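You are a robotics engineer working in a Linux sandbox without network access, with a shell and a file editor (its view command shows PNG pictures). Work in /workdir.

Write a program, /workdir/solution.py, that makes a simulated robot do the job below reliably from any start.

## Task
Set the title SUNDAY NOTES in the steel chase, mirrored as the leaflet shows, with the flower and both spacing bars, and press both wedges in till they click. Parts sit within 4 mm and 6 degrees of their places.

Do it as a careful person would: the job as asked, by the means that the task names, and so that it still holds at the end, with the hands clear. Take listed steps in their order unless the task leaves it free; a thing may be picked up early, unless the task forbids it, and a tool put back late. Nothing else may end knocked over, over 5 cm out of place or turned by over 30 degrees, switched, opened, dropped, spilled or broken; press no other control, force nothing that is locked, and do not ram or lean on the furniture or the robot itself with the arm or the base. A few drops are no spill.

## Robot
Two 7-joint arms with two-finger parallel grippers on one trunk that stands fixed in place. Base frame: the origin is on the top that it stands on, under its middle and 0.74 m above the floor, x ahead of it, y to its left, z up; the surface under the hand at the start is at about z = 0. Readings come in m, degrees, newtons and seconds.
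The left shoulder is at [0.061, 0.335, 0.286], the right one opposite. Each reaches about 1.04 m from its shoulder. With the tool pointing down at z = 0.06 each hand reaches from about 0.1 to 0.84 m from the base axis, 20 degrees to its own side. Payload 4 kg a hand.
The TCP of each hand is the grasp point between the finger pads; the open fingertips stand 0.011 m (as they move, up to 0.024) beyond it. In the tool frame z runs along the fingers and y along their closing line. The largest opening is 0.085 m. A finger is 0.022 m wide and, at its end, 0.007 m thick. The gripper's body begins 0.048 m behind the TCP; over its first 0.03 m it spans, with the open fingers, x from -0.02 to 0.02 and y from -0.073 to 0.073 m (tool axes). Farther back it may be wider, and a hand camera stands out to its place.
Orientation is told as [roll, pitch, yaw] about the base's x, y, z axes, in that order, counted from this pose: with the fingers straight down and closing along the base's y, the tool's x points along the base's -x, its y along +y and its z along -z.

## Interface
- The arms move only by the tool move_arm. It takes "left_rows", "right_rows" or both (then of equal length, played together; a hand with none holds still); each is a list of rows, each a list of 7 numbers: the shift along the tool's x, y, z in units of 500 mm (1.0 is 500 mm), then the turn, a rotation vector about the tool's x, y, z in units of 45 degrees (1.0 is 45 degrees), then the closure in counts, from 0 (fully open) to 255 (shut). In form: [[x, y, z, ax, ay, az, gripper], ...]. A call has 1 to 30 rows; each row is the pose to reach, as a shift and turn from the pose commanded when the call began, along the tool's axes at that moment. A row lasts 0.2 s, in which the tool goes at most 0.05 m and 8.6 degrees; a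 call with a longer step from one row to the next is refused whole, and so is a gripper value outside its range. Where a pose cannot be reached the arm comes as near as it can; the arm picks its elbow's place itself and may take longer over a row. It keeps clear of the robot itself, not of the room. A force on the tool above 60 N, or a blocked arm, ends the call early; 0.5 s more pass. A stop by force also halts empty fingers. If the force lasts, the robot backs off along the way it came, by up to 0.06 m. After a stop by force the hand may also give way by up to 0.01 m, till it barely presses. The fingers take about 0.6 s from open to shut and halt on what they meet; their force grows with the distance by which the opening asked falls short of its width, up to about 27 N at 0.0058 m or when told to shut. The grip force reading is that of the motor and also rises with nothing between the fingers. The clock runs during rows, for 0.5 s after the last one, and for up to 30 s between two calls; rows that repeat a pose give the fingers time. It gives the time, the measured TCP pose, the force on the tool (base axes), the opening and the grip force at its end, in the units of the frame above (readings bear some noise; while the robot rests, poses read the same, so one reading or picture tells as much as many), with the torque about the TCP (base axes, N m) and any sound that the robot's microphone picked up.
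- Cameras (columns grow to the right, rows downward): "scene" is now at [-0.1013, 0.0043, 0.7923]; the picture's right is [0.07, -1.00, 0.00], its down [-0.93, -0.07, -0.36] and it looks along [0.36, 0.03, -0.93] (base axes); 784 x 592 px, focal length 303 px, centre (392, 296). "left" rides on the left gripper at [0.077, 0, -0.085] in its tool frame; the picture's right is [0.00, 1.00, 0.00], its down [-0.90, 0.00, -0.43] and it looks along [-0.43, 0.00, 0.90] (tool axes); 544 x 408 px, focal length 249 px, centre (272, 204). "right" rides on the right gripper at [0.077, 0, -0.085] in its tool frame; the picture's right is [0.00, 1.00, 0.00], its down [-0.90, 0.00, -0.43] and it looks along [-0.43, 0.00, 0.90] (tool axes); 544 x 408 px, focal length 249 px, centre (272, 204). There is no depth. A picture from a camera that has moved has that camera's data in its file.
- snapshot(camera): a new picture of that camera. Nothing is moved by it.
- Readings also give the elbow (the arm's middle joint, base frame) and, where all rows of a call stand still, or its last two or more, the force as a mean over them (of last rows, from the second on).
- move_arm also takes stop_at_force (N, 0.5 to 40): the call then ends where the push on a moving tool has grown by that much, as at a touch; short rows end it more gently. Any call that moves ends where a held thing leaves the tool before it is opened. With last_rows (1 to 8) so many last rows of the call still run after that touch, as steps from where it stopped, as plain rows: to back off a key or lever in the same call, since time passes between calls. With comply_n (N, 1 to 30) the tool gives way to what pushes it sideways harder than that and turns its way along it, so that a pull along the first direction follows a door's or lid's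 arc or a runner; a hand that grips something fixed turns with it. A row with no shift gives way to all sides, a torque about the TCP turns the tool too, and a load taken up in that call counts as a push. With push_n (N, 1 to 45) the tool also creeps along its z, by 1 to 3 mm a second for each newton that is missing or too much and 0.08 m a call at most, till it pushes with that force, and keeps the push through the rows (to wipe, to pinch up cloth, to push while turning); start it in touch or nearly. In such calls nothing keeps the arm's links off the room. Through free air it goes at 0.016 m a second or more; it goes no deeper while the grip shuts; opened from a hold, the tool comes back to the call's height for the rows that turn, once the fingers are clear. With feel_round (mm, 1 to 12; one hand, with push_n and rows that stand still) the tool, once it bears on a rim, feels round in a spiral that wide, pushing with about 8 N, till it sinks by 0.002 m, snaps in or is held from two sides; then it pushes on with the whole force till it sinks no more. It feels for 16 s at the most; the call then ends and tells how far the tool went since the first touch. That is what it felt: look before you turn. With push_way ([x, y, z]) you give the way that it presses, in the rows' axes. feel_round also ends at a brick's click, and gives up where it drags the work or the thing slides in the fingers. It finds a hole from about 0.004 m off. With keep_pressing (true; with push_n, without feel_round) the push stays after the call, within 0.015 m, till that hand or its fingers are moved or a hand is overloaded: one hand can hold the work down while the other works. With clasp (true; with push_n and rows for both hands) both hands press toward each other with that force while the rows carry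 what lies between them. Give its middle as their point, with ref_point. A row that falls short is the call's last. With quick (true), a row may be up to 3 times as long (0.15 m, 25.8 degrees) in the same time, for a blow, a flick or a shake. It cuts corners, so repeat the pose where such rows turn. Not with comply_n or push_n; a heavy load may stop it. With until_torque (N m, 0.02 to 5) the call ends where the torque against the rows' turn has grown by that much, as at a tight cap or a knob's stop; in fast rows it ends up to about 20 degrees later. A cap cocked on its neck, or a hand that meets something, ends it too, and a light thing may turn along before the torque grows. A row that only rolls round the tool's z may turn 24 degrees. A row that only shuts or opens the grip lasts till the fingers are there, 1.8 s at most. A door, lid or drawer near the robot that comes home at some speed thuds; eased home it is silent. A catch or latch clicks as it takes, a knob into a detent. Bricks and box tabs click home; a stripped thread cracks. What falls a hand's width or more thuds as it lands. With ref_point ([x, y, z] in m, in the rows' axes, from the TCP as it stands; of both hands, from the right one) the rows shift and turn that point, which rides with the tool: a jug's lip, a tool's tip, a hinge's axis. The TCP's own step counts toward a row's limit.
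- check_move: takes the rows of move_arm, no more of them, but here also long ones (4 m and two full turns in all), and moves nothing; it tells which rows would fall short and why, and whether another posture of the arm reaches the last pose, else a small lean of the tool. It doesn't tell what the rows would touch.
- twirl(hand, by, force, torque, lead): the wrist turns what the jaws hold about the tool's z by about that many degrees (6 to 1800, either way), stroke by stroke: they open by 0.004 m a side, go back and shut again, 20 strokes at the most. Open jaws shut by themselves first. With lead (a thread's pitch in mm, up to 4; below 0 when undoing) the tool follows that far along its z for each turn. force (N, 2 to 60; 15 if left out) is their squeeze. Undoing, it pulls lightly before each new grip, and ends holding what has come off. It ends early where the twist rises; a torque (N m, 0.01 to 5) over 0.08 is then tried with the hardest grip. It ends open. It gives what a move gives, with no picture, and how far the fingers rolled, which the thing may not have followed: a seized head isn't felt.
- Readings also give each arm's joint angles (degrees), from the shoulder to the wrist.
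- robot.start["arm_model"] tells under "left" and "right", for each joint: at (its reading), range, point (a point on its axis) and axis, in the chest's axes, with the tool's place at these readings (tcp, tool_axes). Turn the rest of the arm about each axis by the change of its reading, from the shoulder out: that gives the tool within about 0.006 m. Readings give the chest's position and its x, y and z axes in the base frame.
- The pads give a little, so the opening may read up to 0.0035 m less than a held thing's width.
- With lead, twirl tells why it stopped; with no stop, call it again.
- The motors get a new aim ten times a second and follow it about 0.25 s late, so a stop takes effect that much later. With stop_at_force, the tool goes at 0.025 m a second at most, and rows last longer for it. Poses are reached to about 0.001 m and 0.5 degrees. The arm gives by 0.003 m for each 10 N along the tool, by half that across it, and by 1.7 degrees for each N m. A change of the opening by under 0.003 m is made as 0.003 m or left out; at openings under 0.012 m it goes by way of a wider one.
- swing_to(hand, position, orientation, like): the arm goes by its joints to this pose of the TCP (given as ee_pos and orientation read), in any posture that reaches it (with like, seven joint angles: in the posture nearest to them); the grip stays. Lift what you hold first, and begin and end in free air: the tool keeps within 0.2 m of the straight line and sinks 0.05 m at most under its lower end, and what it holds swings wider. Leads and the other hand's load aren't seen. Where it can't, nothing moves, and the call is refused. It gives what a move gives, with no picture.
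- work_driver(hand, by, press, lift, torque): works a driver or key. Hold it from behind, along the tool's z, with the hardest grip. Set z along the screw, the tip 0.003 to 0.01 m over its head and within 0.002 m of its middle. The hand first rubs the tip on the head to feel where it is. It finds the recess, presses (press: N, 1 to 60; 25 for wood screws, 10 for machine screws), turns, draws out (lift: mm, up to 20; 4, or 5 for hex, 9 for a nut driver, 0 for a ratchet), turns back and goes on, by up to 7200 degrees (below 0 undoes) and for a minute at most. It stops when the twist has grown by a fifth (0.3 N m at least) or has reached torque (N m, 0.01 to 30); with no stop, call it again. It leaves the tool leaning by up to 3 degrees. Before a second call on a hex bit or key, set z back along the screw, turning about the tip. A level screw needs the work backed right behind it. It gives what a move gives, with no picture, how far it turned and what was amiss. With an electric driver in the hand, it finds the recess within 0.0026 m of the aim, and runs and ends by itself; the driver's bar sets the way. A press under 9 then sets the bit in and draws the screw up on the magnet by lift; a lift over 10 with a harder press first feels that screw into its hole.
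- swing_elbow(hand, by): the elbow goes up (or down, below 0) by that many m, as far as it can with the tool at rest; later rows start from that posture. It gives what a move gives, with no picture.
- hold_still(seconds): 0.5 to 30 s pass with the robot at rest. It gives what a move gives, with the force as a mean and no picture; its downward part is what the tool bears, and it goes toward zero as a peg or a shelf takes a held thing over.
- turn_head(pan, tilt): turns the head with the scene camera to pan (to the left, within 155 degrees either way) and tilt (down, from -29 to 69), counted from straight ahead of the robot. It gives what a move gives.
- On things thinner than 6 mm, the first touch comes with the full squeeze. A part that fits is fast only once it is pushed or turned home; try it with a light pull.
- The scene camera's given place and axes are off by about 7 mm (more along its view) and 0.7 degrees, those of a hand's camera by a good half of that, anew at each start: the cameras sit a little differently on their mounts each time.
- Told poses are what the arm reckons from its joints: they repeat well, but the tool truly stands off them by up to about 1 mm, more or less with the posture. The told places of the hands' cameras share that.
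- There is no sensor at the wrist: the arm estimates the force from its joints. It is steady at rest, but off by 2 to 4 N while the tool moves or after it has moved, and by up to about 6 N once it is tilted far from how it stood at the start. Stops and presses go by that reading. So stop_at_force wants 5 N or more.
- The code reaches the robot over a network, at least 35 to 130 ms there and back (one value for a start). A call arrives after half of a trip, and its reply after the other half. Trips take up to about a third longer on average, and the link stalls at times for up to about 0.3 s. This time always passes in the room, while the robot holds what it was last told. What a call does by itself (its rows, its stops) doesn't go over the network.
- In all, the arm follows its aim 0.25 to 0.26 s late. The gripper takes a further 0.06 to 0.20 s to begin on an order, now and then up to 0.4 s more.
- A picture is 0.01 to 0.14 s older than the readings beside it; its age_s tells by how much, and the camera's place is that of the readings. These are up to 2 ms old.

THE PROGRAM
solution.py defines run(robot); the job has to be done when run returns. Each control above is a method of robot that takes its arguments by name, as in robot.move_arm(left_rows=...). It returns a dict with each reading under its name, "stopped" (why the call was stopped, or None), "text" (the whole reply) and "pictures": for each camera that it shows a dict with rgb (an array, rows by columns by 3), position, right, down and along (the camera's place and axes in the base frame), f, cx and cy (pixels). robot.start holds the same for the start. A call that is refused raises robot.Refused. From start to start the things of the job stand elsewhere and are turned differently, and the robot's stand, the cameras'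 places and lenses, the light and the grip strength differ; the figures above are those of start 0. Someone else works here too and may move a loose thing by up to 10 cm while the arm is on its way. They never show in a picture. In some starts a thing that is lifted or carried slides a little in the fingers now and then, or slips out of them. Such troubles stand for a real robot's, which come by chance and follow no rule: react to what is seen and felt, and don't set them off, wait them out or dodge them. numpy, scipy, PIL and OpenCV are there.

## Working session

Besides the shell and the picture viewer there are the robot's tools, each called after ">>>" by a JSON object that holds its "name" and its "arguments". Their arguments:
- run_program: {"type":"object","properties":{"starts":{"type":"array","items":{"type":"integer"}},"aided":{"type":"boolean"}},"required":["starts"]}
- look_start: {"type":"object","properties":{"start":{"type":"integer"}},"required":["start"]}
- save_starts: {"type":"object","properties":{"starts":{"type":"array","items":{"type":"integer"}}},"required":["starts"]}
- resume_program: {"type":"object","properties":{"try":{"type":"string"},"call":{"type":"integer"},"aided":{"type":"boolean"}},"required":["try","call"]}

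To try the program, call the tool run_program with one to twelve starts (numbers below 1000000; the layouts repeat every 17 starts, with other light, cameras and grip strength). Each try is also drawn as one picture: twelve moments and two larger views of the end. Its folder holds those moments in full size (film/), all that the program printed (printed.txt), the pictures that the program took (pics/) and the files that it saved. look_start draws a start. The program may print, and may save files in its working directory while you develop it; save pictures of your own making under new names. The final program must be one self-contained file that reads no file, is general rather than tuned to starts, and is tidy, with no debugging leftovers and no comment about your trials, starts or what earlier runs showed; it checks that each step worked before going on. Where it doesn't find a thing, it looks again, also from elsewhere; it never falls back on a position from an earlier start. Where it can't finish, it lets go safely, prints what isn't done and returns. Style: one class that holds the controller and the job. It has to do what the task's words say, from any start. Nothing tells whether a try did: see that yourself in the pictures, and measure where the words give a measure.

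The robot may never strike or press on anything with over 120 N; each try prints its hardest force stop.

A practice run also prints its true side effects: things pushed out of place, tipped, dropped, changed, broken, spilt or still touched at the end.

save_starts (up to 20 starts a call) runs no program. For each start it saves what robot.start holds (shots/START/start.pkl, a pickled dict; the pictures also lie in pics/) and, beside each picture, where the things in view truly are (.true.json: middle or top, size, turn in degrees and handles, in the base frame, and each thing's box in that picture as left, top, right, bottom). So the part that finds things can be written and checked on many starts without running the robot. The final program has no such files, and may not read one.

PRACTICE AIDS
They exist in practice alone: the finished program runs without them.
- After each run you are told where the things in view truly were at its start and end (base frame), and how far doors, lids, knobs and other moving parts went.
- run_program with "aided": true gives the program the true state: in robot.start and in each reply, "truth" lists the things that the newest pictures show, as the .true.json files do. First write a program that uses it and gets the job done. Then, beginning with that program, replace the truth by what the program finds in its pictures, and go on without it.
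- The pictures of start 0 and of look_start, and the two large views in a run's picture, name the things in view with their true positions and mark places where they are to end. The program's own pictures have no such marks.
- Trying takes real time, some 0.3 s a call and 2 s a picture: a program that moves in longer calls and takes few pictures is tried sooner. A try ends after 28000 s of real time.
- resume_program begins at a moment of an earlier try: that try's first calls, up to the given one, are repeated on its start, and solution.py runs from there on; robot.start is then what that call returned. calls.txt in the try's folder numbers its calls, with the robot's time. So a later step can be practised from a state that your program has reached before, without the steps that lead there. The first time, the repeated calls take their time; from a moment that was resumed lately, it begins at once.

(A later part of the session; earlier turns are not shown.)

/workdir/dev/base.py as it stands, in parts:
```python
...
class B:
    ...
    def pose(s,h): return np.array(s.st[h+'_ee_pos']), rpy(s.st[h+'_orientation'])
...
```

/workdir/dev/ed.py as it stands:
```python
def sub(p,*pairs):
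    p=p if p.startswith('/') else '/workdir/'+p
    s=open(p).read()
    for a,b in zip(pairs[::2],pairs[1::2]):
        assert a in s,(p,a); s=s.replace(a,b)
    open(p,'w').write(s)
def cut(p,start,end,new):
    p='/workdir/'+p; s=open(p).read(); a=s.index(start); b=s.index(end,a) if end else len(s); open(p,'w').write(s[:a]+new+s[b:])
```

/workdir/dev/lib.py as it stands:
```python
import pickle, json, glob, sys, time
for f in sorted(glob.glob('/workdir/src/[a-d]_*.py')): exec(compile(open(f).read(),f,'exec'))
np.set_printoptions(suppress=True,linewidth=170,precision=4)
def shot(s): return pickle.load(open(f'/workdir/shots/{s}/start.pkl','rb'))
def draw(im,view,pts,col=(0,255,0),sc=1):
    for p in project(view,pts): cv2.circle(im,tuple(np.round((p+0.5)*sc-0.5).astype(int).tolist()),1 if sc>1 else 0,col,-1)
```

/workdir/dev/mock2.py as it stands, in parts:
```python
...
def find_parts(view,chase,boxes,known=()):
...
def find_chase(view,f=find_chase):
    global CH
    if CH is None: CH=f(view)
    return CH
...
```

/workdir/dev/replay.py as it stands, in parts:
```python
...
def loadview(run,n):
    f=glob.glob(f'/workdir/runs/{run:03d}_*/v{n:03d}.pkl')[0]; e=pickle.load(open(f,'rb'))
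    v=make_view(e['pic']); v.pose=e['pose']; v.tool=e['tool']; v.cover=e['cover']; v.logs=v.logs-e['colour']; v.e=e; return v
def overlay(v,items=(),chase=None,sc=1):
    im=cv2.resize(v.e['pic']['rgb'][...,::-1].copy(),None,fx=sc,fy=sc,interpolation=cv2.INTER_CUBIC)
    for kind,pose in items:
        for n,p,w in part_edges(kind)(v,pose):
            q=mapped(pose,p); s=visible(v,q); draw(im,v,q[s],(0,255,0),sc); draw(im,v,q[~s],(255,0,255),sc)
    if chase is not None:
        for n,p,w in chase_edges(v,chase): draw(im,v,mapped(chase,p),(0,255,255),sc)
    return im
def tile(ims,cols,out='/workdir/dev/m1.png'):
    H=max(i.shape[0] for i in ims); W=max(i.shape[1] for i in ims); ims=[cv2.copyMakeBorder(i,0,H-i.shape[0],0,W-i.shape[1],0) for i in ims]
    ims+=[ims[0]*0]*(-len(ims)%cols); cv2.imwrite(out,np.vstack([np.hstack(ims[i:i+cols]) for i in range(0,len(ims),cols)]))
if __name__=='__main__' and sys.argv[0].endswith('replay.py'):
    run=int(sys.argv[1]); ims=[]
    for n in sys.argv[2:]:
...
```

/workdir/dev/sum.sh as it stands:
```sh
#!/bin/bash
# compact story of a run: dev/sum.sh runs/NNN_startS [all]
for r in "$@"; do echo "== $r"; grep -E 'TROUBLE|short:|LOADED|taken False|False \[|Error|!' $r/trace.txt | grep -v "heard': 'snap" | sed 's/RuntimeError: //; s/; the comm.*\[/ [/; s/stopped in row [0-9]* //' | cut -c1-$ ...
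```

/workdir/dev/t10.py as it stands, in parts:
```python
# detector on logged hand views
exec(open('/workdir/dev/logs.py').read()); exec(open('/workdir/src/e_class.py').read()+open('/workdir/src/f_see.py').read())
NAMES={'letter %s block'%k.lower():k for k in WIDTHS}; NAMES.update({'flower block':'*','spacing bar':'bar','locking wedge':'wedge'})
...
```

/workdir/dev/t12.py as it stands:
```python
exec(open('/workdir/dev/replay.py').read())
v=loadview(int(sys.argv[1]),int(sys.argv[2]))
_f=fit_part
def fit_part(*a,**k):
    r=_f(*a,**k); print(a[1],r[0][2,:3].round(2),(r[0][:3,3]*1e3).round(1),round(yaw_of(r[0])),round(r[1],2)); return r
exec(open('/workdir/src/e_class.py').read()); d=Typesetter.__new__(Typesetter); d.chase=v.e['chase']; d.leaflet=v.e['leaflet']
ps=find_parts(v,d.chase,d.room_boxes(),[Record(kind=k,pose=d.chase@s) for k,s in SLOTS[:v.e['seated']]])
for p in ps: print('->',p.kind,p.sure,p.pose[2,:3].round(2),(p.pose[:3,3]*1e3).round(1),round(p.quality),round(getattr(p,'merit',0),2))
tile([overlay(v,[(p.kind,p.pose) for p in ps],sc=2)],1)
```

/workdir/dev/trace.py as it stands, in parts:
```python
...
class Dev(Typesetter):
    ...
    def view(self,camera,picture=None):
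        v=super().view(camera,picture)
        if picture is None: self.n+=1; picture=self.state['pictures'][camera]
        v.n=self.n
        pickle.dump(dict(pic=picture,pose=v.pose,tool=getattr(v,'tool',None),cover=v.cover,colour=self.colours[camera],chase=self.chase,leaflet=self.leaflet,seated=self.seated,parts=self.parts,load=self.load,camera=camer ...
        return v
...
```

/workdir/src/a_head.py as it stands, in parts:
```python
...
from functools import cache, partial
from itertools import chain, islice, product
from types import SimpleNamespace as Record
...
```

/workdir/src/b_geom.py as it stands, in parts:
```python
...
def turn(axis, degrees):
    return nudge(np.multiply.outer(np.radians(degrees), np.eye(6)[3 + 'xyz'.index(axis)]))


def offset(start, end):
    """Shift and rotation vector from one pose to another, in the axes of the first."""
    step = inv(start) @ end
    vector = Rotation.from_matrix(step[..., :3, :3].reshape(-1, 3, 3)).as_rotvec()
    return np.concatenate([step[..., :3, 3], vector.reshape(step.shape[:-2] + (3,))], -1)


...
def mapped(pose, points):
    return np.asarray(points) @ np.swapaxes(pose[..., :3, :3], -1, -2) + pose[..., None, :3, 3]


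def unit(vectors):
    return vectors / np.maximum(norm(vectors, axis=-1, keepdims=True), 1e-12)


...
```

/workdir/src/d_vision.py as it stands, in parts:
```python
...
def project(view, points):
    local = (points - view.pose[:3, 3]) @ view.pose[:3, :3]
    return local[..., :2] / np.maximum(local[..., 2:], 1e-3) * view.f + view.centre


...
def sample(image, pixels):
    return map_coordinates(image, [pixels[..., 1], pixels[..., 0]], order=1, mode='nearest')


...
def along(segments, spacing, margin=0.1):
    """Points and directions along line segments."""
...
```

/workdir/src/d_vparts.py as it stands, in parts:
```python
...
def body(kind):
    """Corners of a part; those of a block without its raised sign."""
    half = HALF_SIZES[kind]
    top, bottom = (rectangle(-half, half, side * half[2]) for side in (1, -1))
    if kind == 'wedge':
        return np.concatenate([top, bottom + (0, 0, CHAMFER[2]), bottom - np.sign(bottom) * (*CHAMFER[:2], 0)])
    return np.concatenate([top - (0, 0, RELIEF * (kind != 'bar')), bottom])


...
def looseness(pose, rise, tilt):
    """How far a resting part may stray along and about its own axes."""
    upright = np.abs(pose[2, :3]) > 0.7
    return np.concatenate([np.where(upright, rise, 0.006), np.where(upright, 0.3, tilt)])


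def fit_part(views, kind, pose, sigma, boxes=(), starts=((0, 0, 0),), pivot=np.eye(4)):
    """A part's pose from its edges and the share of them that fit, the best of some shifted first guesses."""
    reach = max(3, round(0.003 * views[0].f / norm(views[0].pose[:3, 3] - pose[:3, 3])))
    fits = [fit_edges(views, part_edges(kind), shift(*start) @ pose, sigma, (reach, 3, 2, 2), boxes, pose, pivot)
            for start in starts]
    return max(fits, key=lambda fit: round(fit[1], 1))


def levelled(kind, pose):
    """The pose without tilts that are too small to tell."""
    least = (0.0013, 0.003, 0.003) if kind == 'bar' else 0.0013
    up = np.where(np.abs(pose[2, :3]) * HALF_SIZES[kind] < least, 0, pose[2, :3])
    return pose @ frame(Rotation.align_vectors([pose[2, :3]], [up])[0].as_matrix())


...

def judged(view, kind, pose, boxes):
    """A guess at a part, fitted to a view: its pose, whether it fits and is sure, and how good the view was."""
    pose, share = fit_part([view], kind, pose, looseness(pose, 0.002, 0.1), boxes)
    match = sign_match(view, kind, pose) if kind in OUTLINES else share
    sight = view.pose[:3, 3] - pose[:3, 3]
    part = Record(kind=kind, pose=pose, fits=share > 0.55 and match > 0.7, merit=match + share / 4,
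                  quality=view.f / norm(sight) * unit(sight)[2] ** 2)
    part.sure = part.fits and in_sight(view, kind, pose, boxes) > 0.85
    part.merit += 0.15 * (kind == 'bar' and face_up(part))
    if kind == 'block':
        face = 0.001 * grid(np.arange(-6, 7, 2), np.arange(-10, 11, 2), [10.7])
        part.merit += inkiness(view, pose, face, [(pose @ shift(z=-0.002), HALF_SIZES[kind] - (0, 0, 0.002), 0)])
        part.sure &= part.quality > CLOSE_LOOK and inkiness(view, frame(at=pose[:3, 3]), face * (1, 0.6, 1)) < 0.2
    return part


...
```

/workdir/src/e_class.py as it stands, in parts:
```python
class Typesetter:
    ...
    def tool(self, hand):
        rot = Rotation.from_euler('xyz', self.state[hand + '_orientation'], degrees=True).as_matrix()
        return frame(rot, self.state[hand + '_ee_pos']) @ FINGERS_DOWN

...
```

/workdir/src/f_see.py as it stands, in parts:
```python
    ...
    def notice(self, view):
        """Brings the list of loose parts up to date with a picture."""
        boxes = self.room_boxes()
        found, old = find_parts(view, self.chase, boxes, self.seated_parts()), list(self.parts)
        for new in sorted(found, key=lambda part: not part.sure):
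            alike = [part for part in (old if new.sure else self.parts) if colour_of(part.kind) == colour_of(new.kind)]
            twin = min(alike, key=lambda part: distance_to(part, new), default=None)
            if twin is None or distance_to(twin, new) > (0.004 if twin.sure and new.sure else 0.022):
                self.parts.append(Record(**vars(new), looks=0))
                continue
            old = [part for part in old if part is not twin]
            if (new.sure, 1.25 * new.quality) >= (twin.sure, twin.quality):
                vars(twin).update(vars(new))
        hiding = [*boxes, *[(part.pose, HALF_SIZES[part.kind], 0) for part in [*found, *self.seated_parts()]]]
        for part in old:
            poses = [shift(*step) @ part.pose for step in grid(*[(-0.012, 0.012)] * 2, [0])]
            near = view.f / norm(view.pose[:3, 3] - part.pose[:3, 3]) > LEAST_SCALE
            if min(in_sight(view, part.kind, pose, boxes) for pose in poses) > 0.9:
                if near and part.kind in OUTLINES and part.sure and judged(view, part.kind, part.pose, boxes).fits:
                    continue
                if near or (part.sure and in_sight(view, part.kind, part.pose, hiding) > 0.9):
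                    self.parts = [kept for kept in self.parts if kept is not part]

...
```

```bash
cd /workdir; dev/sum.sh runs/019_start[245]; grep -c examine runs/019_start4/trace.txt; grep -E 'take |examine|TROUB' runs/019_start4/trace.txt | awk '{print $1,$2,$3}' | tr '\n' ';' | cut -c1-2200
```

```text
== runs/019_start2
 627   taken False v81 [259.7  88.1  21.4] tilt 7.1 width 45.6
     short: [-3.9 -0.4 19.8] [68.  66.4 -8.3 39.1  5.1 66.9 17.4] [-0.2 -0.7 -0.6] []
 768   taken False v93 [288.5  58.7  21.3] tilt 7.7 width 45.6
     short: [-1.8  0.1 12.1] [ 60.7  71.8 -53.1  41.3  50.4  74.6  -2.8] [ 0.1  1.4 -0.7] []
== runs/019_start4
 297    ! move_arm (right hand): the held thing left the tool; the comma 
 297 TROUBLE (right hand): the held thing left the tool ['advance', 'set_part', 'travel', 'sweep_to', 'go']
 435    ! move_arm (right hand): the held thing left the tool; the comm 
 435 TROUBLE (right hand): the held thing left the tool ['advance', 'set_part', 'travel', 'sweep_to', 'go']
 503    ! move_arm (right hand): the held thing left the tool; the comm 
 503 TROUBLE (right hand): the held thing left the tool ['advance', 'set_part', 'travel', 'sweep_to', 'go']
 590    ! move_arm (left hand): the force on the tool changed by as much 
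     short: [-0.5  0.4  9.7] [ 26.   55.  -15.7  63.8  13.1  63.9 -41.6] [-0.3 -1.1 -3. ] []
 679   taken False v88 [365.1 115.6  20.6] tilt 1.2 width 45.5
 736   taken False v94 [361.6 146.6  18.9] tilt 5.1 width 45.5
 802   taken False v101 [360.4 151.8  21.3] tilt 1.7 width 45.5
 875   taken False v108 [362.4 149.9  20.9] tilt 1.3 width 45.5
== runs/019_start5
 120    ! move_arm (left hand): the force on the tool changed by as much 
 347    ! move_arm (left hand): the held thing left the tool; the comman 
 347 TROUBLE (left hand): the held thing left the tool ['advance', 'set_part', 'travel', 'sweep_to', 'go']
 603    ! move_arm (left hand): the held thing left the tool; the comma 
 603 TROUBLE (left hand): the held thing left the tool ['advance', 'put_aside', 'put_aside', 'sweep_to', 'go']
 626    ! move_arm (left hand): the held thing left the tool; the comman 
 626 TROUBLE (left hand): the held thing left the tool ['advance', 'put_aside', 'put_aside', 'sweep_to', 'go']
 661   taken False v91 [385.7  47.7  19.7] tilt 3.5 width 46.1
 720   taken False v97 [394.3  48.7  19.6] tilt 16.6 width 46.1
 745    ! move_arm (left hand): the force on the tool changed by as muc 
     short: [ 3.8  0.3 15.8] [ 11.9  64.4 -47.8  61.7  56.5  64.2 120.5] [ 0.5 -0.3  0.2] []
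 787   taken False v104 [385.6  15.5  16. ] tilt 8.0 width 46.1
22
26 examine block;31 examine S;41 take S;63 take S;90 take U;111 examine block;121 take N;147 take D;170 take D;197 take A;223 take Y;258 take bar;288 take N;297 TROUBLE RuntimeError:;300 examine N;312 take N;338 take O;365 take T;392 take E;412 examine block;425 take S;435 TROUBLE RuntimeError:;437 examine S;444 take S;471 take *;492 take *;503 TROUBLE RuntimeError:;505 examine *;512 take *;534 take bar;554 examine wedge;574 take wedge;614 take wedge;641 examine wedge;656 take wedge;679 take wedge;682 take wedge;699 examine wedge;714 take wedge;736 take wedge;736 examine wedge;750 take wedge;771 examine wedge;782 take wedge;802 take wedge;802 examine wedge;820 take wedge;836 examine wedge;853 take wedge;875 take wedge;888 take wedge;904 examine wedge;920 take wedge;943 take wedge;943 examine wedge;961 take wedge;976 examine wedge;993 take wedge;1027 take wedge;1038 take wedge;1055 examine wedge;1066 take wedge;1085 take wedge;1093 take wedge;1110 examine wedge;1125 take wedge;1147 take wedge;1153 examine wedge;1171 take wedge;1187 examine wedge;1203 take wedge;1221 take wedge;1236 take wedge;1253 examine wedge;1265 take wedge;1284 take wedge;
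```

View /workdir/runs/019_start4/film.png

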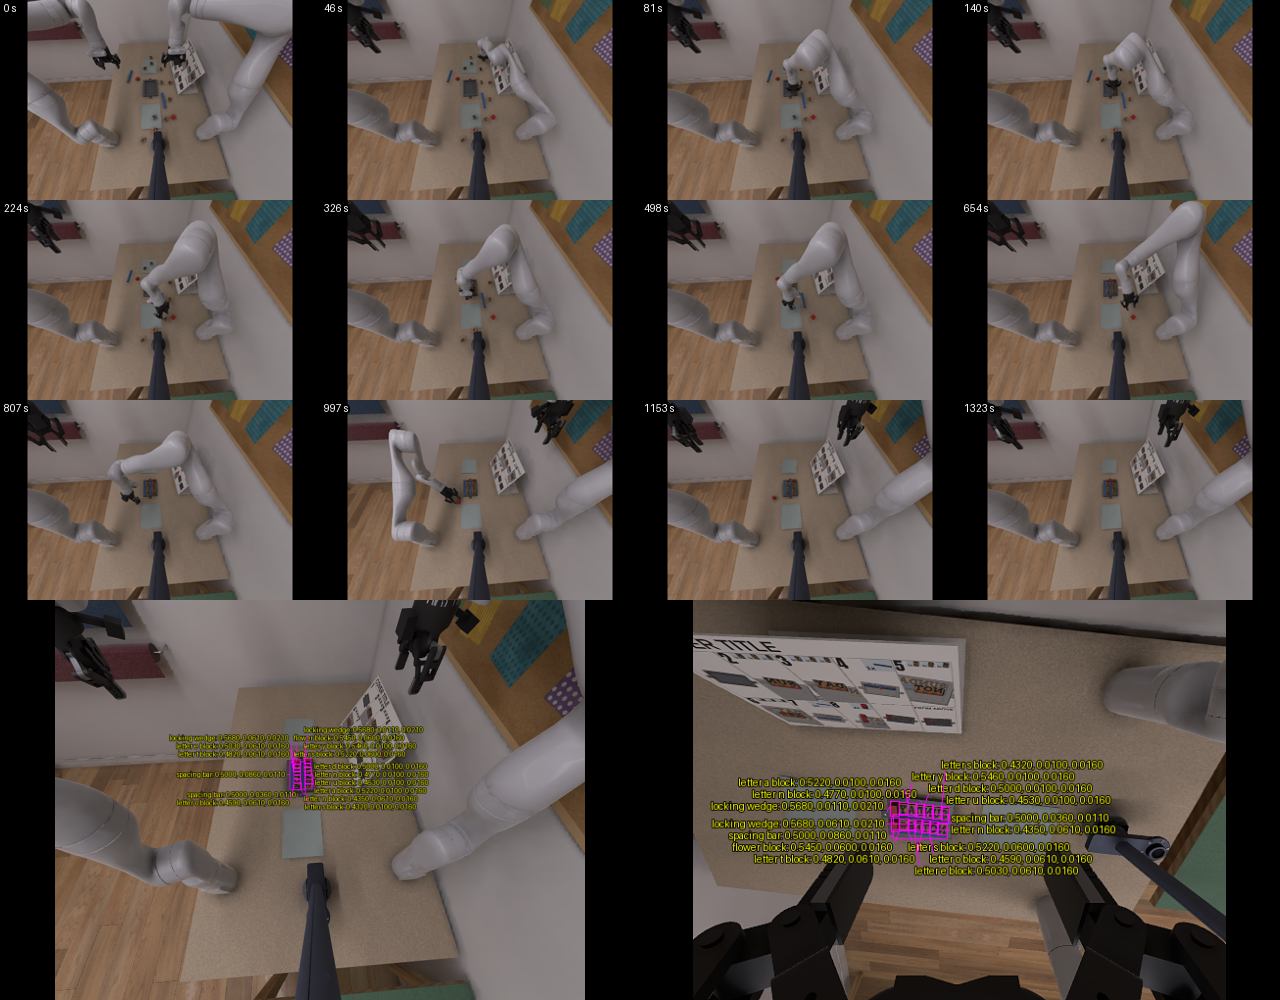

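```bash
cd /workdir && python - <<'EOF'
exec(open('dev/ed.py').read())
sub('dev/replay.py',"    f=glob.glob(f'/workdir/runs/{run:03d}_*/v{n:03d}.pkl')[0];","    run,_,st=str(run).partition(':'); f=glob.glob(f'/workdir/runs/{int(run):03d}_start{st or \"*\"}/v{n:03d}.pkl')[0];","run=int(sys.argv[1])","run=sys.argv[1]",
"def tile(","""def crop(v,items,at,half=45,sc=4):
    c=project(v,np.array([at]))[0]; im=overlay(v,items,None,sc); return cv2.getRectSubPix(im,(2*half*sc,2*half*sc),tuple((c*sc).tolist()))
def tile(""")
sub('dev/t12.py','loadview(int(sys.argv[1]),','loadview(sys.argv[1],')
EOF
cat > dev/t16.py <<'EOF'
exec(open('/workdir/dev/replay.py').read())
ims=[]
for r,n in [('19:4',88),('19:4',94),('19:4',101),('19:5',91),('19:5',97),('19:2',81)]:
    v=loadview(r,n); w=[p for p in v.e['parts'] if p.kind=='wedge' and p.pose[2,2]>0.9][0]
    im=crop(v,[],w.pose[:3,3],35,4); ims.append(np.uint8(np.clip(im*1.6,0,255)))
    out=[]
    for name,P in [('known',w.pose),('flip',w.pose@turn('x',180))]:
        j=judged(v,'wedge',P,[]); out.append('%s %.2f'%(name,j.merit))
    ps=[p for p in find_parts(v,v.e['chase'],[]) if p.kind=='wedge' and norm(p.pose[:3,3]-w.pose[:3,3])<0.03]
    print(r,n,out,[(p.pose[2,:3].round(1),round(p.merit,2)) for p in ps])
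tile(ims,6)
EOF
python dev/t16.py
```

```text
19:4 88 ['known 1.08', 'flip 0.73'] [(array([-0., -0., -1.]), np.float64(1.14))]
19:4 94 ['known 1.06', 'flip 1.06'] [(array([ 0. , -0.1, -1. ]), np.float64(1.11))]
19:4 101 ['known 1.08', 'flip 1.10'] [(array([-0., -0., -1.]), np.float64(1.16))]
19:5 91 ['known 0.98', 'flip 1.12'] [(array([ 0.1, -0. , -1. ]), np.float64(1.02))]
19:5 97 ['known 1.18', 'flip 1.19'] [(array([ 0.3, -0.1,  1. ]), np.float64(1.22))]
19:2 81 ['known 1.23', 'flip 1.25'] [(array([ 0.1,  0.1, -1. ]), np.float64(1.25))]
```

View /workdir/dev/m1.png

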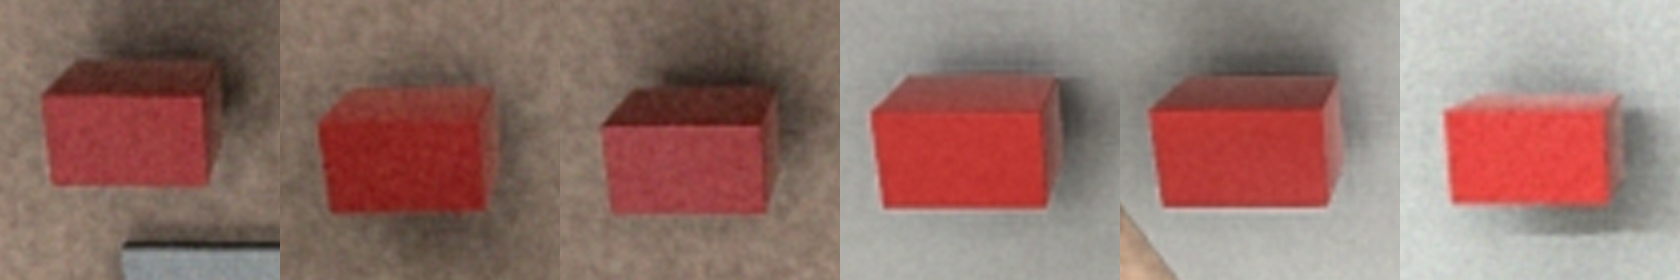

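```bash
cd /workdir && python - <<'EOF'
exec(open('dev/ed.py').read())
sub('src/d_vparts.py','def judged(','''def patchiness(view, kind, pose):
    """How much the colour varies over the uppermost face of a part."""
    corners = mapped(pose, body(kind))
    face = corners[np.argsort(-corners[:, 2])[:4]]
    face += 0.0018 * unit(face.mean(0) - face)
    pixels = project(view, along(list(combinations(face, 2)), 0.001, 0)[0])
    logs = np.stack([sample(view.logs[..., channel], pixels) for channel in range(3)], -1)
    return np.percentile(norm(logs - np.median(logs, 0), axis=1), 85)


def judged(''',"""    if kind == 'block':
        face = 0.001""","""    if kind == 'wedge':
        part.merit -= min(0.6, 2 * patchiness(view, kind, pose)) + 0.25 * (pose[2, 2] < -0.7)
    if kind == 'block':
        face = 0.001""")
sub('src/a_head.py','chain, islice','chain, combinations, islice')
sub('dev/t16.py',"out.append('%s %.2f'%(name,j.merit))","out.append('%s %.2f p%.2f'%(name,j.merit,patchiness(v,'wedge',j.pose)))")
EOF
python dev/t16.py; python dev/t10.py 1 | grep Counter; cat runs/019_start0/trace.txt | head -4; cat runs/019_start0/calls.txt | tr '\n' ' '
```

```text
19:4 88 ['known 0.48 p0.46', 'flip 0.31 p0.08'] [(array([0., 0., 1.]), np.float64(0.76))]
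19:4 94 ['known 0.78 p0.14', 'flip 0.48 p0.17'] [(array([-0. ,  0.1,  1. ]), np.float64(0.68))]
19:4 101 ['known 0.89 p0.10', 'flip 0.62 p0.11'] [(array([-0., -0.,  1.]), np.float64(0.88))]
19:5 91 ['known 0.63 p0.17', 'flip 0.27 p0.34'] [(array([ 0.1,  1. , -0.1]), np.float64(0.72))]
19:5 97 ['known 0.67 p0.26', 'flip 0.52 p0.21'] [(array([ 0.3, -0.1,  1. ]), np.float64(0.69))]
19:2 81 ['known 0.87 p0.18', 'flip 0.90 p0.05'] [(array([ 0.1, -0.1,  1. ]), np.float64(0.93))]
Counter({'ok': 399, 'vague': 283, 'views': 263, 'time': 98.26843070983887, 'ghost': 29, 'vague near': np.int64(13), 'WRONG': 6, 'WRONG near': np.int64(5)})
   4   swing  left 4 s
   9   swing  right 5 s
Traceback (most recent call last):
  File "solution.py", line 1682, in run
1 4.2 s swing_to 2 6.7 s swing_to 3 9.1 s swing_to 4 9.2 s snapshot 5 10.8 s check_move 6 15.3 s move_arm 7 15.4 s snapshot 8 15.8 s snapshot 
```

```bash
cd /workdir && python - <<'EOF'
exec(open('dev/ed.py').read())
cut('src/d_vparts.py','def patchiness(','def judged(','')
sub('src/a_head.py','chain, combinations, islice','chain, islice')
sub('src/d_vparts.py',"""    if kind == 'wedge':
        part.merit -= min(0.6, 2 * patchiness(view, kind, pose)) + 0.25 * (pose[2, 2] < -0.7)
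""","""    part.merit -= (kind == 'wedge') * (0.15 * (pose[2, 2] < -0.7) + 0.08 * (abs(pose[2, 1]) > 0.7))
""","    pose, share = fit_part([view], kind, pose, looseness(pose, 0.002, 0.1), boxes)\n    match","    pose, share = fit_part([view], kind, pose, looseness(pose, 0.002, 0.02 if kind == 'wedge' else 0.1), boxes)\n    match",
"    least = (0.0013, 0.003, 0.003) if kind == 'bar' else 0.0013\n","""    least = {'bar': (0.0013, 0.003, 0.003), 'wedge': 0.002 if abs(pose[2, 2]) < 0.7 else 0.01}.get(kind, 0.0013)
""")
sub('src/f_see.py',"""            old = [part for part in old if part is not twin]
""","""            old = [part for part in old if part is not twin]
            if twin.kind == 'wedge' and twin.sure and abs(twin.pose[2, 2]) > 0.7 and 'merit' in vars(new):
                same = judged(view, 'wedge', twin.pose, boxes)
                new = same if same.fits and same.merit > new.merit - 0.35 else new
""")
sub('dev/t16.py',"out.append('%s %.2f p%.2f'%(name,j.merit,patchiness(v,'wedge',j.pose)))","out.append('%s %.2f'%(name,j.merit))")
EOF
python dev/t16.py; python dev/t10.py 1 | grep Counter; cat > dev/t17.py <<'EOF'
exec(open('/workdir/dev/replay.py').read())
# in-hand wedge: upright against flipped
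for r in ('118:12','19:2','19:4','19:5'):
    for f in sorted(glob.glob('/workdir/runs/%03d_start%s/v*.pkl'%(int(r.split(':')[0]),r.split(':')[1]))):
        e=pickle.load(open(f,'rb')); l=e['load'].get(e['camera'])
        if l and l.kind=='wedge':
            v=loadview(r,int(f[-7:-4])); P=v.tool@l.pose; s=np.array([0.003, 0.0007, 0.001, 0.01, 0.1, 0.01])
            print(r,f[-7:-4],[round(float(fit_part([v],'wedge',p,s)[1]),2) for p in (P,P@turn('x',180))],end=' ')
v=loadview('19:0',2); print(); c=find_chase(v); print(c if c is None else offset(v.e['chase'],c)); tile([overlay(v,[],v.e['chase'])],1)
EOF
python dev/t17.py
```

```text
19:4 88 ['known 0.44', 'flip 0.98'] [(array([0., 0., 1.]), np.float64(1.15))]
19:4 94 ['known 1.13', 'flip 0.96'] [(array([-0.,  0.,  1.]), np.float64(1.13))]
19:4 101 ['known 1.10', 'flip 0.96'] [(array([-0., -0.,  1.]), np.float64(1.1))]
19:5 91 ['known 1.08', 'flip 0.87'] [(array([ 0., -0., -1.]), np.float64(0.75))]
19:5 97 ['known 1.18', 'flip 1.05'] [(array([-0.,  0.,  1.]), np.float64(1.1))]
19:2 81 ['known 0.76', 'flip 0.66'] [(array([ 0., -0.,  1.]), np.float64(0.81))]
Counter({'ok': 401, 'vague': 286, 'views': 263, 'time': 110.24862623214722, 'ghost': 29, 'vague near': np.int64(16), 'WRONG': 1, 'WRONG near': np.int64(0)})
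118:12 161 [0.76, 0.6] 19:2 089 [0.95, 0.75] 19:2 101 [0.95, 0.69] 19:4 084 [0.98, 0.88] 19:4 149 [1.0, 0.68] 19:5 100 [0.93, 0.68] 19:5 108 [1.0, 0.71] 
None
```

View /workdir/dev/m1.png

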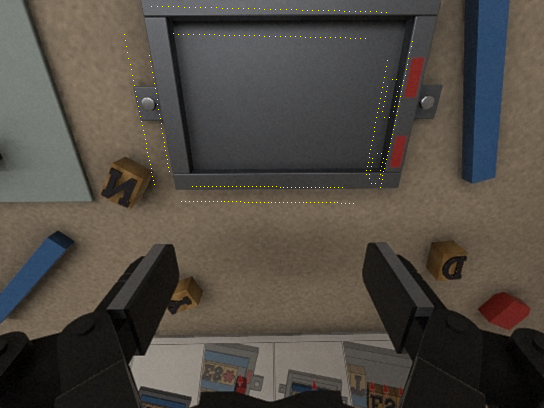

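```bash
cd /workdir && wc -l src/*.py && cat src/a_head.py && cat src/b_geom.py
```

```text
   61 src/a_head.py
   31 src/a_headglyphs.py
  211 src/b_geom.py
  116 src/c_plan.py
  196 src/d_vision.py
  233 src/d_vparts.py
  278 src/e_class.py
  129 src/f_see.py
  181 src/g_hands.py
  189 src/h_job.py
    4 src/z_run.py
 1629 total
"""Sets SUNDAY NOTES in the chase, step by step as the leaflet shows, and locks it with both wedges.

Lengths are in metres, angles in degrees, poses are 4 x 4 matrices in the base frame. The chase's own frame lies on
the table under its middle: x points away from the red marks, y towards the leaflet. A part that sits in its place has
the same axes as the chase.
"""
from functools import cache, partial
from itertools import chain, islice, product
from types import SimpleNamespace as Record

import cv2
import numpy as np
from numpy.linalg import inv, norm
from scipy.ndimage import map_coordinates
from scipy.spatial.transform import Rotation

HANDS = ('left', 'right')

# The robot.
UPPER_ARM, FOREARM, WRIST_LENGTH, FINGER_LINK, FULL_OPENING = 0.4208, 0.3143, 0.3095, 0.0572, 0.0853
FINGER_WIDTH = 0.022
LIMIT_MARGIN = (8, 4, 8, 6, 8, 3, 9)
FINGERS_DOWN = np.diag([-1.0, 1.0, -1.0, 1.0])
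CAMERA_MOUNT = np.array([[0, -0.90279, -0.43009, 0.077], [1, 0, 0, 0], [0, -0.43009, 0.90279, -0.085], [0, 0, 0, 1]])
# Edges of one half of the open gripper that its camera sees (tool frame).
GRIPPER_EDGES = 1e-3 * np.array([
    [(10.79, 42.61, 7.94), (10.79, 48.49, 8.05)], [(-6.43, 42.5, 10), (6.73, 42.5, 10.04)],
    [(-10.03, 42.5, -19.43), (-9.97, 42.5, 6.2)], [(7.89, 55.67, -10.02), (7.98, 55.69, -22.21)],
    [(11.29, 8.19, -49.4), (11.35, 14.27, -49.43)], [(10.89, 0.62, -51.12), (10.91, 6.58, -49.53)],
    [(14.13, 26, -53.46), (13.63, 31.92, -46.5)], [(8.08, 61.25, -32.36), (8.07, 65.98, -34.09)],
    [(12.05, 74.48, -39.44), (13.47, 72.44, -45.9)]])

# The chase, and the table that it is screwed to (chase frame).
POCKET, OUTSIDE, RIM, FLOOR = (0.0771, 0.05075), (0.0907, 0.0644), 0.016, 0.004
RED_MARKS = (((-0.0883, 0.0225), (-0.0801, 0.0467)), ((-0.0883, -0.0279), (-0.0801, -0.0037)))
TABLE = ((-0.72, -0.37), (0.73, 0.475))
LEAFLET_WIDTH, LEAFLET_LENGTH, LEAFLET_LEAN = 0.422, 0.308, 27

# Colours: mixes of the logarithms of red, green and blue, each relative to the table's colour.
TONES = {'light': (0.3, 0.5, 0.2), 'dark': (-0.3, -0.5, -0.2), 'red': (1, -1, 0), 'wood': (1, 0, -1),
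         'blue': (-1, 0, 1), 'paper': (-1.5, 0.5, 2)}

# The parts; '*' is the flower.
ROWS = ('SUNDAY', 'NOTES*')
REVERSIBLE = ('S', 'O', '*', 'bar', 'wedge')
WIDTHS = {'S': 19, 'U': 23, 'N': 25, 'D': 22, 'A': 23, 'Y': 23, 'O': 23, 'T': 22, 'E': 20, '*': 26}
HALF_SIZES = {kind: 0.0005 * np.array(size) for kind, size in
              [*((kind, (width, 32, 23)) for kind, width in WIDTHS.items()),
               ('block', (22.5, 32, 23)), ('bar', (153, 18, 14)), ('wedge', (18, 30, 34))]}
RELIEF, CHAMFER = 0.0022, (0.003, 0.003, 0.008)

RESTING_SIDES = {'block': (('y', 90), ('x', 90), ('x', 180)), 'bar': (('x', 0), ('x', 90)),
                 'wedge': (('y', 90), ('x', 90), ('x', 0), ('x', 180))}

# Parts are sought on a chart of the table; they are told apart from so many pixels a metre on.
CHART_CELL, CHART_HEIGHT, LEAST_SCALE, CLOSE_LOOK = 0.002, 0.018, 700, 1050
LEAST_AREA, FLOWER_AREA = {'block': 2.5e-4, 'wedge': 4e-4, 'bar': 5e-4}, 5.2e-4

BOARD, LOWEST_TIPS, BAR_GRIP = 0.005, 0.0062, 0.007
CARRY_HEIGHT = 0.046
PARKED = np.array([0, 5, 0, 62, 0, 110, 0])


# ---------------------------------------------------------------- geometry

def frame(rot=np.eye(3), at=(0.0, 0.0, 0.0)):
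    """Poses as 4 x 4 matrices; both arguments may be stacks."""
    pose = np.zeros(np.broadcast_shapes(np.shape(rot)[:-2], np.shape(at)[:-1]) + (4, 4))
    pose[..., :3, :3], pose[..., :3, 3], pose[..., 3, 3] = rot, at, 1.0
    return pose


def shift(x=0.0, y=0.0, z=0.0):
    return frame(at=(x, y, z))


def nudge(step):
    """The pose given by a shift and a rotation vector."""
    rot = Rotation.from_rotvec(step[..., 3:].reshape(-1, 3)).as_matrix()
    return frame(rot.reshape(step.shape[:-1] + (3, 3)), step[..., :3])


def turn(axis, degrees):
    return nudge(np.multiply.outer(np.radians(degrees), np.eye(6)[3 + 'xyz'.index(axis)]))


def offset(start, end):
    """Shift and rotation vector from one pose to another, in the axes of the first."""
    step = inv(start) @ end
    vector = Rotation.from_matrix(step[..., :3, :3].reshape(-1, 3, 3)).as_rotvec()
    return np.concatenate([step[..., :3, 3], vector.reshape(step.shape[:-2] + (3,))], -1)


def apart(first, second):
    """Distance (m) and angle (degrees) between two poses."""
    step = offset(first, second)
    return norm(step[..., :3], axis=-1), np.degrees(norm(step[..., 3:], axis=-1))


def near(first, second, distance, angle):
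    return bool(np.all(np.less(apart(first, second), (distance, angle))))


def yaw_of(pose):
    return np.degrees(np.arctan2(pose[1, 0], pose[0, 0]))


def mapped(pose, points):
    return np.asarray(points) @ np.swapaxes(pose[..., :3, :3], -1, -2) + pose[..., None, :3, 3]


def unit(vectors):
    return vectors / np.maximum(norm(vectors, axis=-1, keepdims=True), 1e-12)


def grid(*axes):
    return np.stack(np.meshgrid(*axes, indexing='ij'), -1).reshape(-1, len(axes))


def between(start, end, count):
    """`count` even steps from one pose to another (stacks of poses give stacks of steps)."""
    shares = np.arange(1, count + 1)[:, None] / count
    return start[..., None, :, :] @ nudge(offset(start, end)[..., None, :] * shares)


def rod(start, end, radius):
    """A rod as a rounded box: (pose, half sizes, rounding)."""
    start, end = np.asarray(start), np.asarray(end)
    rot = Rotation.align_vectors([end - start], [(0, 0, 1)])[0].as_matrix()
    return frame(rot, (start + end) / 2), (0.0, 0.0, norm(end - start) / 2), radius


def gap(centres, radii, boxes):
    """Least distance between each set of spheres and a list of rounded boxes."""
    least = np.full(centres.shape[:-1], np.inf)
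    for pose, half, rounding in boxes:
        beyond = np.abs((centres - pose[:3, 3]) @ pose[:3, :3]) - half
        distance = norm(np.maximum(beyond, 0), axis=-1) + np.minimum(beyond.max(-1), 0)
        least = np.minimum(least, distance - rounding)
    return (least - radii).min(-1)


# ---------------------------------------------------------------- arm and gripper

def arm_model(start, hand):
    told = start['arm_model'][hand]
    chest = frame(Rotation.from_matrix(np.transpose(start['chest axes'])).as_matrix(), start['chest position'])
    axes = unit(np.array(told['axis'])) @ chest[:3, :3].T
    tool = frame(Rotation.from_matrix(np.transpose(told['tool_axes'])).as_matrix(), told['tcp'])
    limits = np.array(told['range']) + np.outer(LIMIT_MARGIN, (1, -1))
    return Record(at=np.array(told['at']), points=mapped(chest, told['point']), axes=axes, tool=chest @ tool,
                  cross=np.cross(np.eye(3), axes[:, None]), limits=limits, side=1 if hand == 'right' else -1)


def forward(arm, joints):
    """Tool poses and the joints' points and axes for (stacks of) joint angles."""
    angle = np.radians(joints - arm.at)[..., None, None]
    spin = np.eye(3) + np.sin(angle) * arm.cross + (1 - np.cos(angle)) * (arm.cross @ arm.cross)
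    links = frame(spin, arm.points - (spin @ arm.points[..., None])[..., 0])
    for joint in range(1, 7):
        links[..., joint, :, :] = links[..., joint - 1, :, :] @ links[..., joint, :, :]
    points = (links[..., :3, :3] @ arm.points[..., None])[..., 0] + links[..., :3, 3]
    return links[..., 6, :, :] @ arm.tool, points, (links[..., :3, :3] @ arm.axes[..., None])[..., 0]


def track(arm, joints, paths):
    """Joint angles along tool paths, moving the joints least as the robot does, and which paths succeed."""
    joints = np.broadcast_to(joints, (len(paths), 7))
    low, high = np.minimum(arm.limits[:, 0], joints - 1), np.maximum(arm.limits[:, 1], joints + 1)
    course, fine = [], np.ones(len(paths), bool)
    for goal in np.swapaxes(paths, 0, 1):
        for _ in range(3):
            tool, points, axes = forward(arm, joints)
            swing = np.cross(tool[:, :3, :3], goal[:, :3, :3], axis=1).sum(2) / 2
            error = np.concatenate([goal[:, :3, 3] - tool[:, :3, 3], swing], 1)
            jacobian = np.concatenate([np.cross(axes, tool[:, None, :3, 3] - points), axes], 2)
            damped = np.swapaxes(jacobian, 1, 2) @ jacobian + 1e-5 * np.eye(6)
            step = np.degrees(jacobian @ np.linalg.solve(damped, error[..., None]))[..., 0]
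            joints = joints + step / np.maximum(1, np.abs(step).max(1, keepdims=True) / 20)
        fine &= (norm(error, axis=1) < 0.003) & ((joints > low) & (joints < high)).all(1)
        course.append(joints)
    return np.stack(course, 1), fine


def zyz(rot):
    """Both sets of z-y-z Euler angles (degrees) of a stack of rotations, along a new last but one axis."""
    angles = np.degrees(np.stack([np.arctan2(rot[..., 1, 2], rot[..., 0, 2]),
                                  np.arccos(np.clip(rot[..., 2, 2], -1, 1)),
                                  np.arctan2(rot[..., 2, 1], -rot[..., 2, 0])], -1))
    return np.stack([angles, (angles * (1, -1, 1) + (360, 180, 360)) % 360 - 180], -2)


def postures(arm, goal):
    """Approximate joint angles for a tool pose, for several places of the elbow."""
    shoulder = arm.points[1]
    span = goal[:3, 3] - WRIST_LENGTH * goal[:3, 2] - shoulder
    length = norm(span)
    if not abs(UPPER_ARM - FOREARM) < length < UPPER_ARM + FOREARM:
        return np.zeros((0, 7))
    along = span / length
    sideways = unit(np.cross(along, (0, 0, 1)))
    ahead = (UPPER_ARM ** 2 - FOREARM ** 2 + length ** 2) / (2 * length)
    swivel = np.radians(np.arange(-60, 61, 15))[:, None]
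    outward = np.cos(swivel) * np.cross(sideways, along) + np.sin(swivel) * sideways
    elbow = ahead * along + np.sqrt(UPPER_ARM ** 2 - ahead ** 2) * outward
    upper, lower = unit(elbow), unit(span - elbow)
    hinge = unit(np.cross(upper, lower))
    first = zyz(np.stack([np.cross(hinge, upper), hinge, upper], -1))
    last = zyz(np.stack([np.cross(hinge, lower), hinge, lower], -2) @ goal[:3, :3] * (-1, -1, 1))
    bend = np.degrees(np.arccos(upper[0] @ lower[0]))
    joints = np.array([[*a, bend, *b] for i in range(len(swivel)) for a in first[i] for b in last[i]])
    joints[:, ::2] *= arm.side * np.array([1, -1, -1, -1])
    inside = ((joints > arm.limits[:, 0] + 2) & (joints < arm.limits[:, 1] - 2)).all(1)
    return joints[inside & (np.abs(joints[:, 2]) < 120)]


def arm_spheres(arm, joints):
    """Centres and radii of spheres that cover the outer upper arm and the forearm."""
    points = forward(arm, joints)[1][..., (1, 3, 5), :]
    weights = [(1 - t, t, 0) for t in (0.5, 0.67, 0.83)] + [(0, 1 - t, t) for t in np.linspace(0, 1, 6)]
    return np.array(weights) @ points, np.array([0.052] * 3 + [0.062] + [0.052] * 5)


def tip_reach(opening):
    """How far the fingertips stand beyond the TCP; they travel on an arc."""
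    return 0.0241 - FINGER_LINK + np.sqrt(FINGER_LINK ** 2 - ((opening - 0.012) / 2) ** 2)


def shape_of(opening, load=None):
    """Spheres (tool frame) that cover fingers, gripper, camera and wrist, and points on what the hand holds."""
    opening = load.width if load else max(opening, 0.012)
    tip, pad = tip_reach(opening), opening / 2
    half = [(x, pad + y, tip, 0) for x in (-0.011, 0, 0.011) for y in (0, 0.007)]
    half += [(x, pad + 0.0065, tip - z, 0.0065) for x in (-0.0055, 0.0055) for z in (0.012, 0.024, 0.036)]
    half += [(0, pad + 0.018, tip - 0.052, 0.017), (0, 0.053, -0.058, 0.021), (0, 0.02, -0.066, 0.022),
             (-0.038, 0.014, -0.09, 0.018), (-0.038, 0.014, -0.115, 0.018), (0.058, 0.025, -0.155, 0.026),
             (0.08, 0.008, -0.097, 0.024)]
    spheres = half + [(x, -y, z, r) for x, y, z, r in half] + [(0.045, 0, -0.105, 0.022)]
    spheres += [(0, 0, -z, 0.043) for z in (0.1, 0.14, 0.18, 0.22)] + [(0, 0, -0.265, 0.05)]
    spheres += [(*point, 0) for point in corners_of(load.kind, load.pose)] if load else []
    return Record(centres=np.array(spheres)[:, :3], radii=np.array(spheres)[:, 3], loaded=bool(load))


def raised(tools, shape, height=CARRY_HEIGHT):
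    """Tool poses, lifted if need be till hand and load are above a height."""
    lowest = (mapped(tools, shape.centres)[..., 2] - shape.radii).min(-1)
    return frame(at=np.multiply.outer(np.maximum(0, height - lowest), (0, 0, 1))) @ tools


def gripper_boxes(tool, opening):
    """What of the gripper may hide things from its camera."""
    tip, pad = tip_reach(max(opening, 0.012)), opening / 2
    boxes = [((0, 0, -0.065), (0.02, 0.075, 0.018))]
    for side in (-1, 1):
        boxes += [((0, side * (pad + 0.0075), tip - 0.019), (0.012, 0.0075, 0.02)),
                  ((0, side * (pad / 2 + 0.034), (tip - 0.085) / 2), (0.02, 0.036 - pad / 3, (tip + 0.013) / 2))]
    return [(tool @ shift(*middle), half, 0) for middle, half in boxes]


def other(hand):
    return HANDS[hand == 'left']


def effort(first, second):
    """How long the way between postures is, with 1 for a quarter turn of the shoulder."""
    return norm((first - second) * (1, 1, 1, 1, 1, 1, 0.5), axis=-1) / 90


def strain(arm, joints):
    """How awkward postures are: near the joints' ends, or with the arm twisted."""
    room = np.minimum(joints - arm.limits[:, 0], arm.limits[:, 1] - joints).min(-1)
    return np.maximum(0, 1 - room / 20) + (joints[..., 2] / 90) ** 2 + (joints[..., 4] / 120) ** 2
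```

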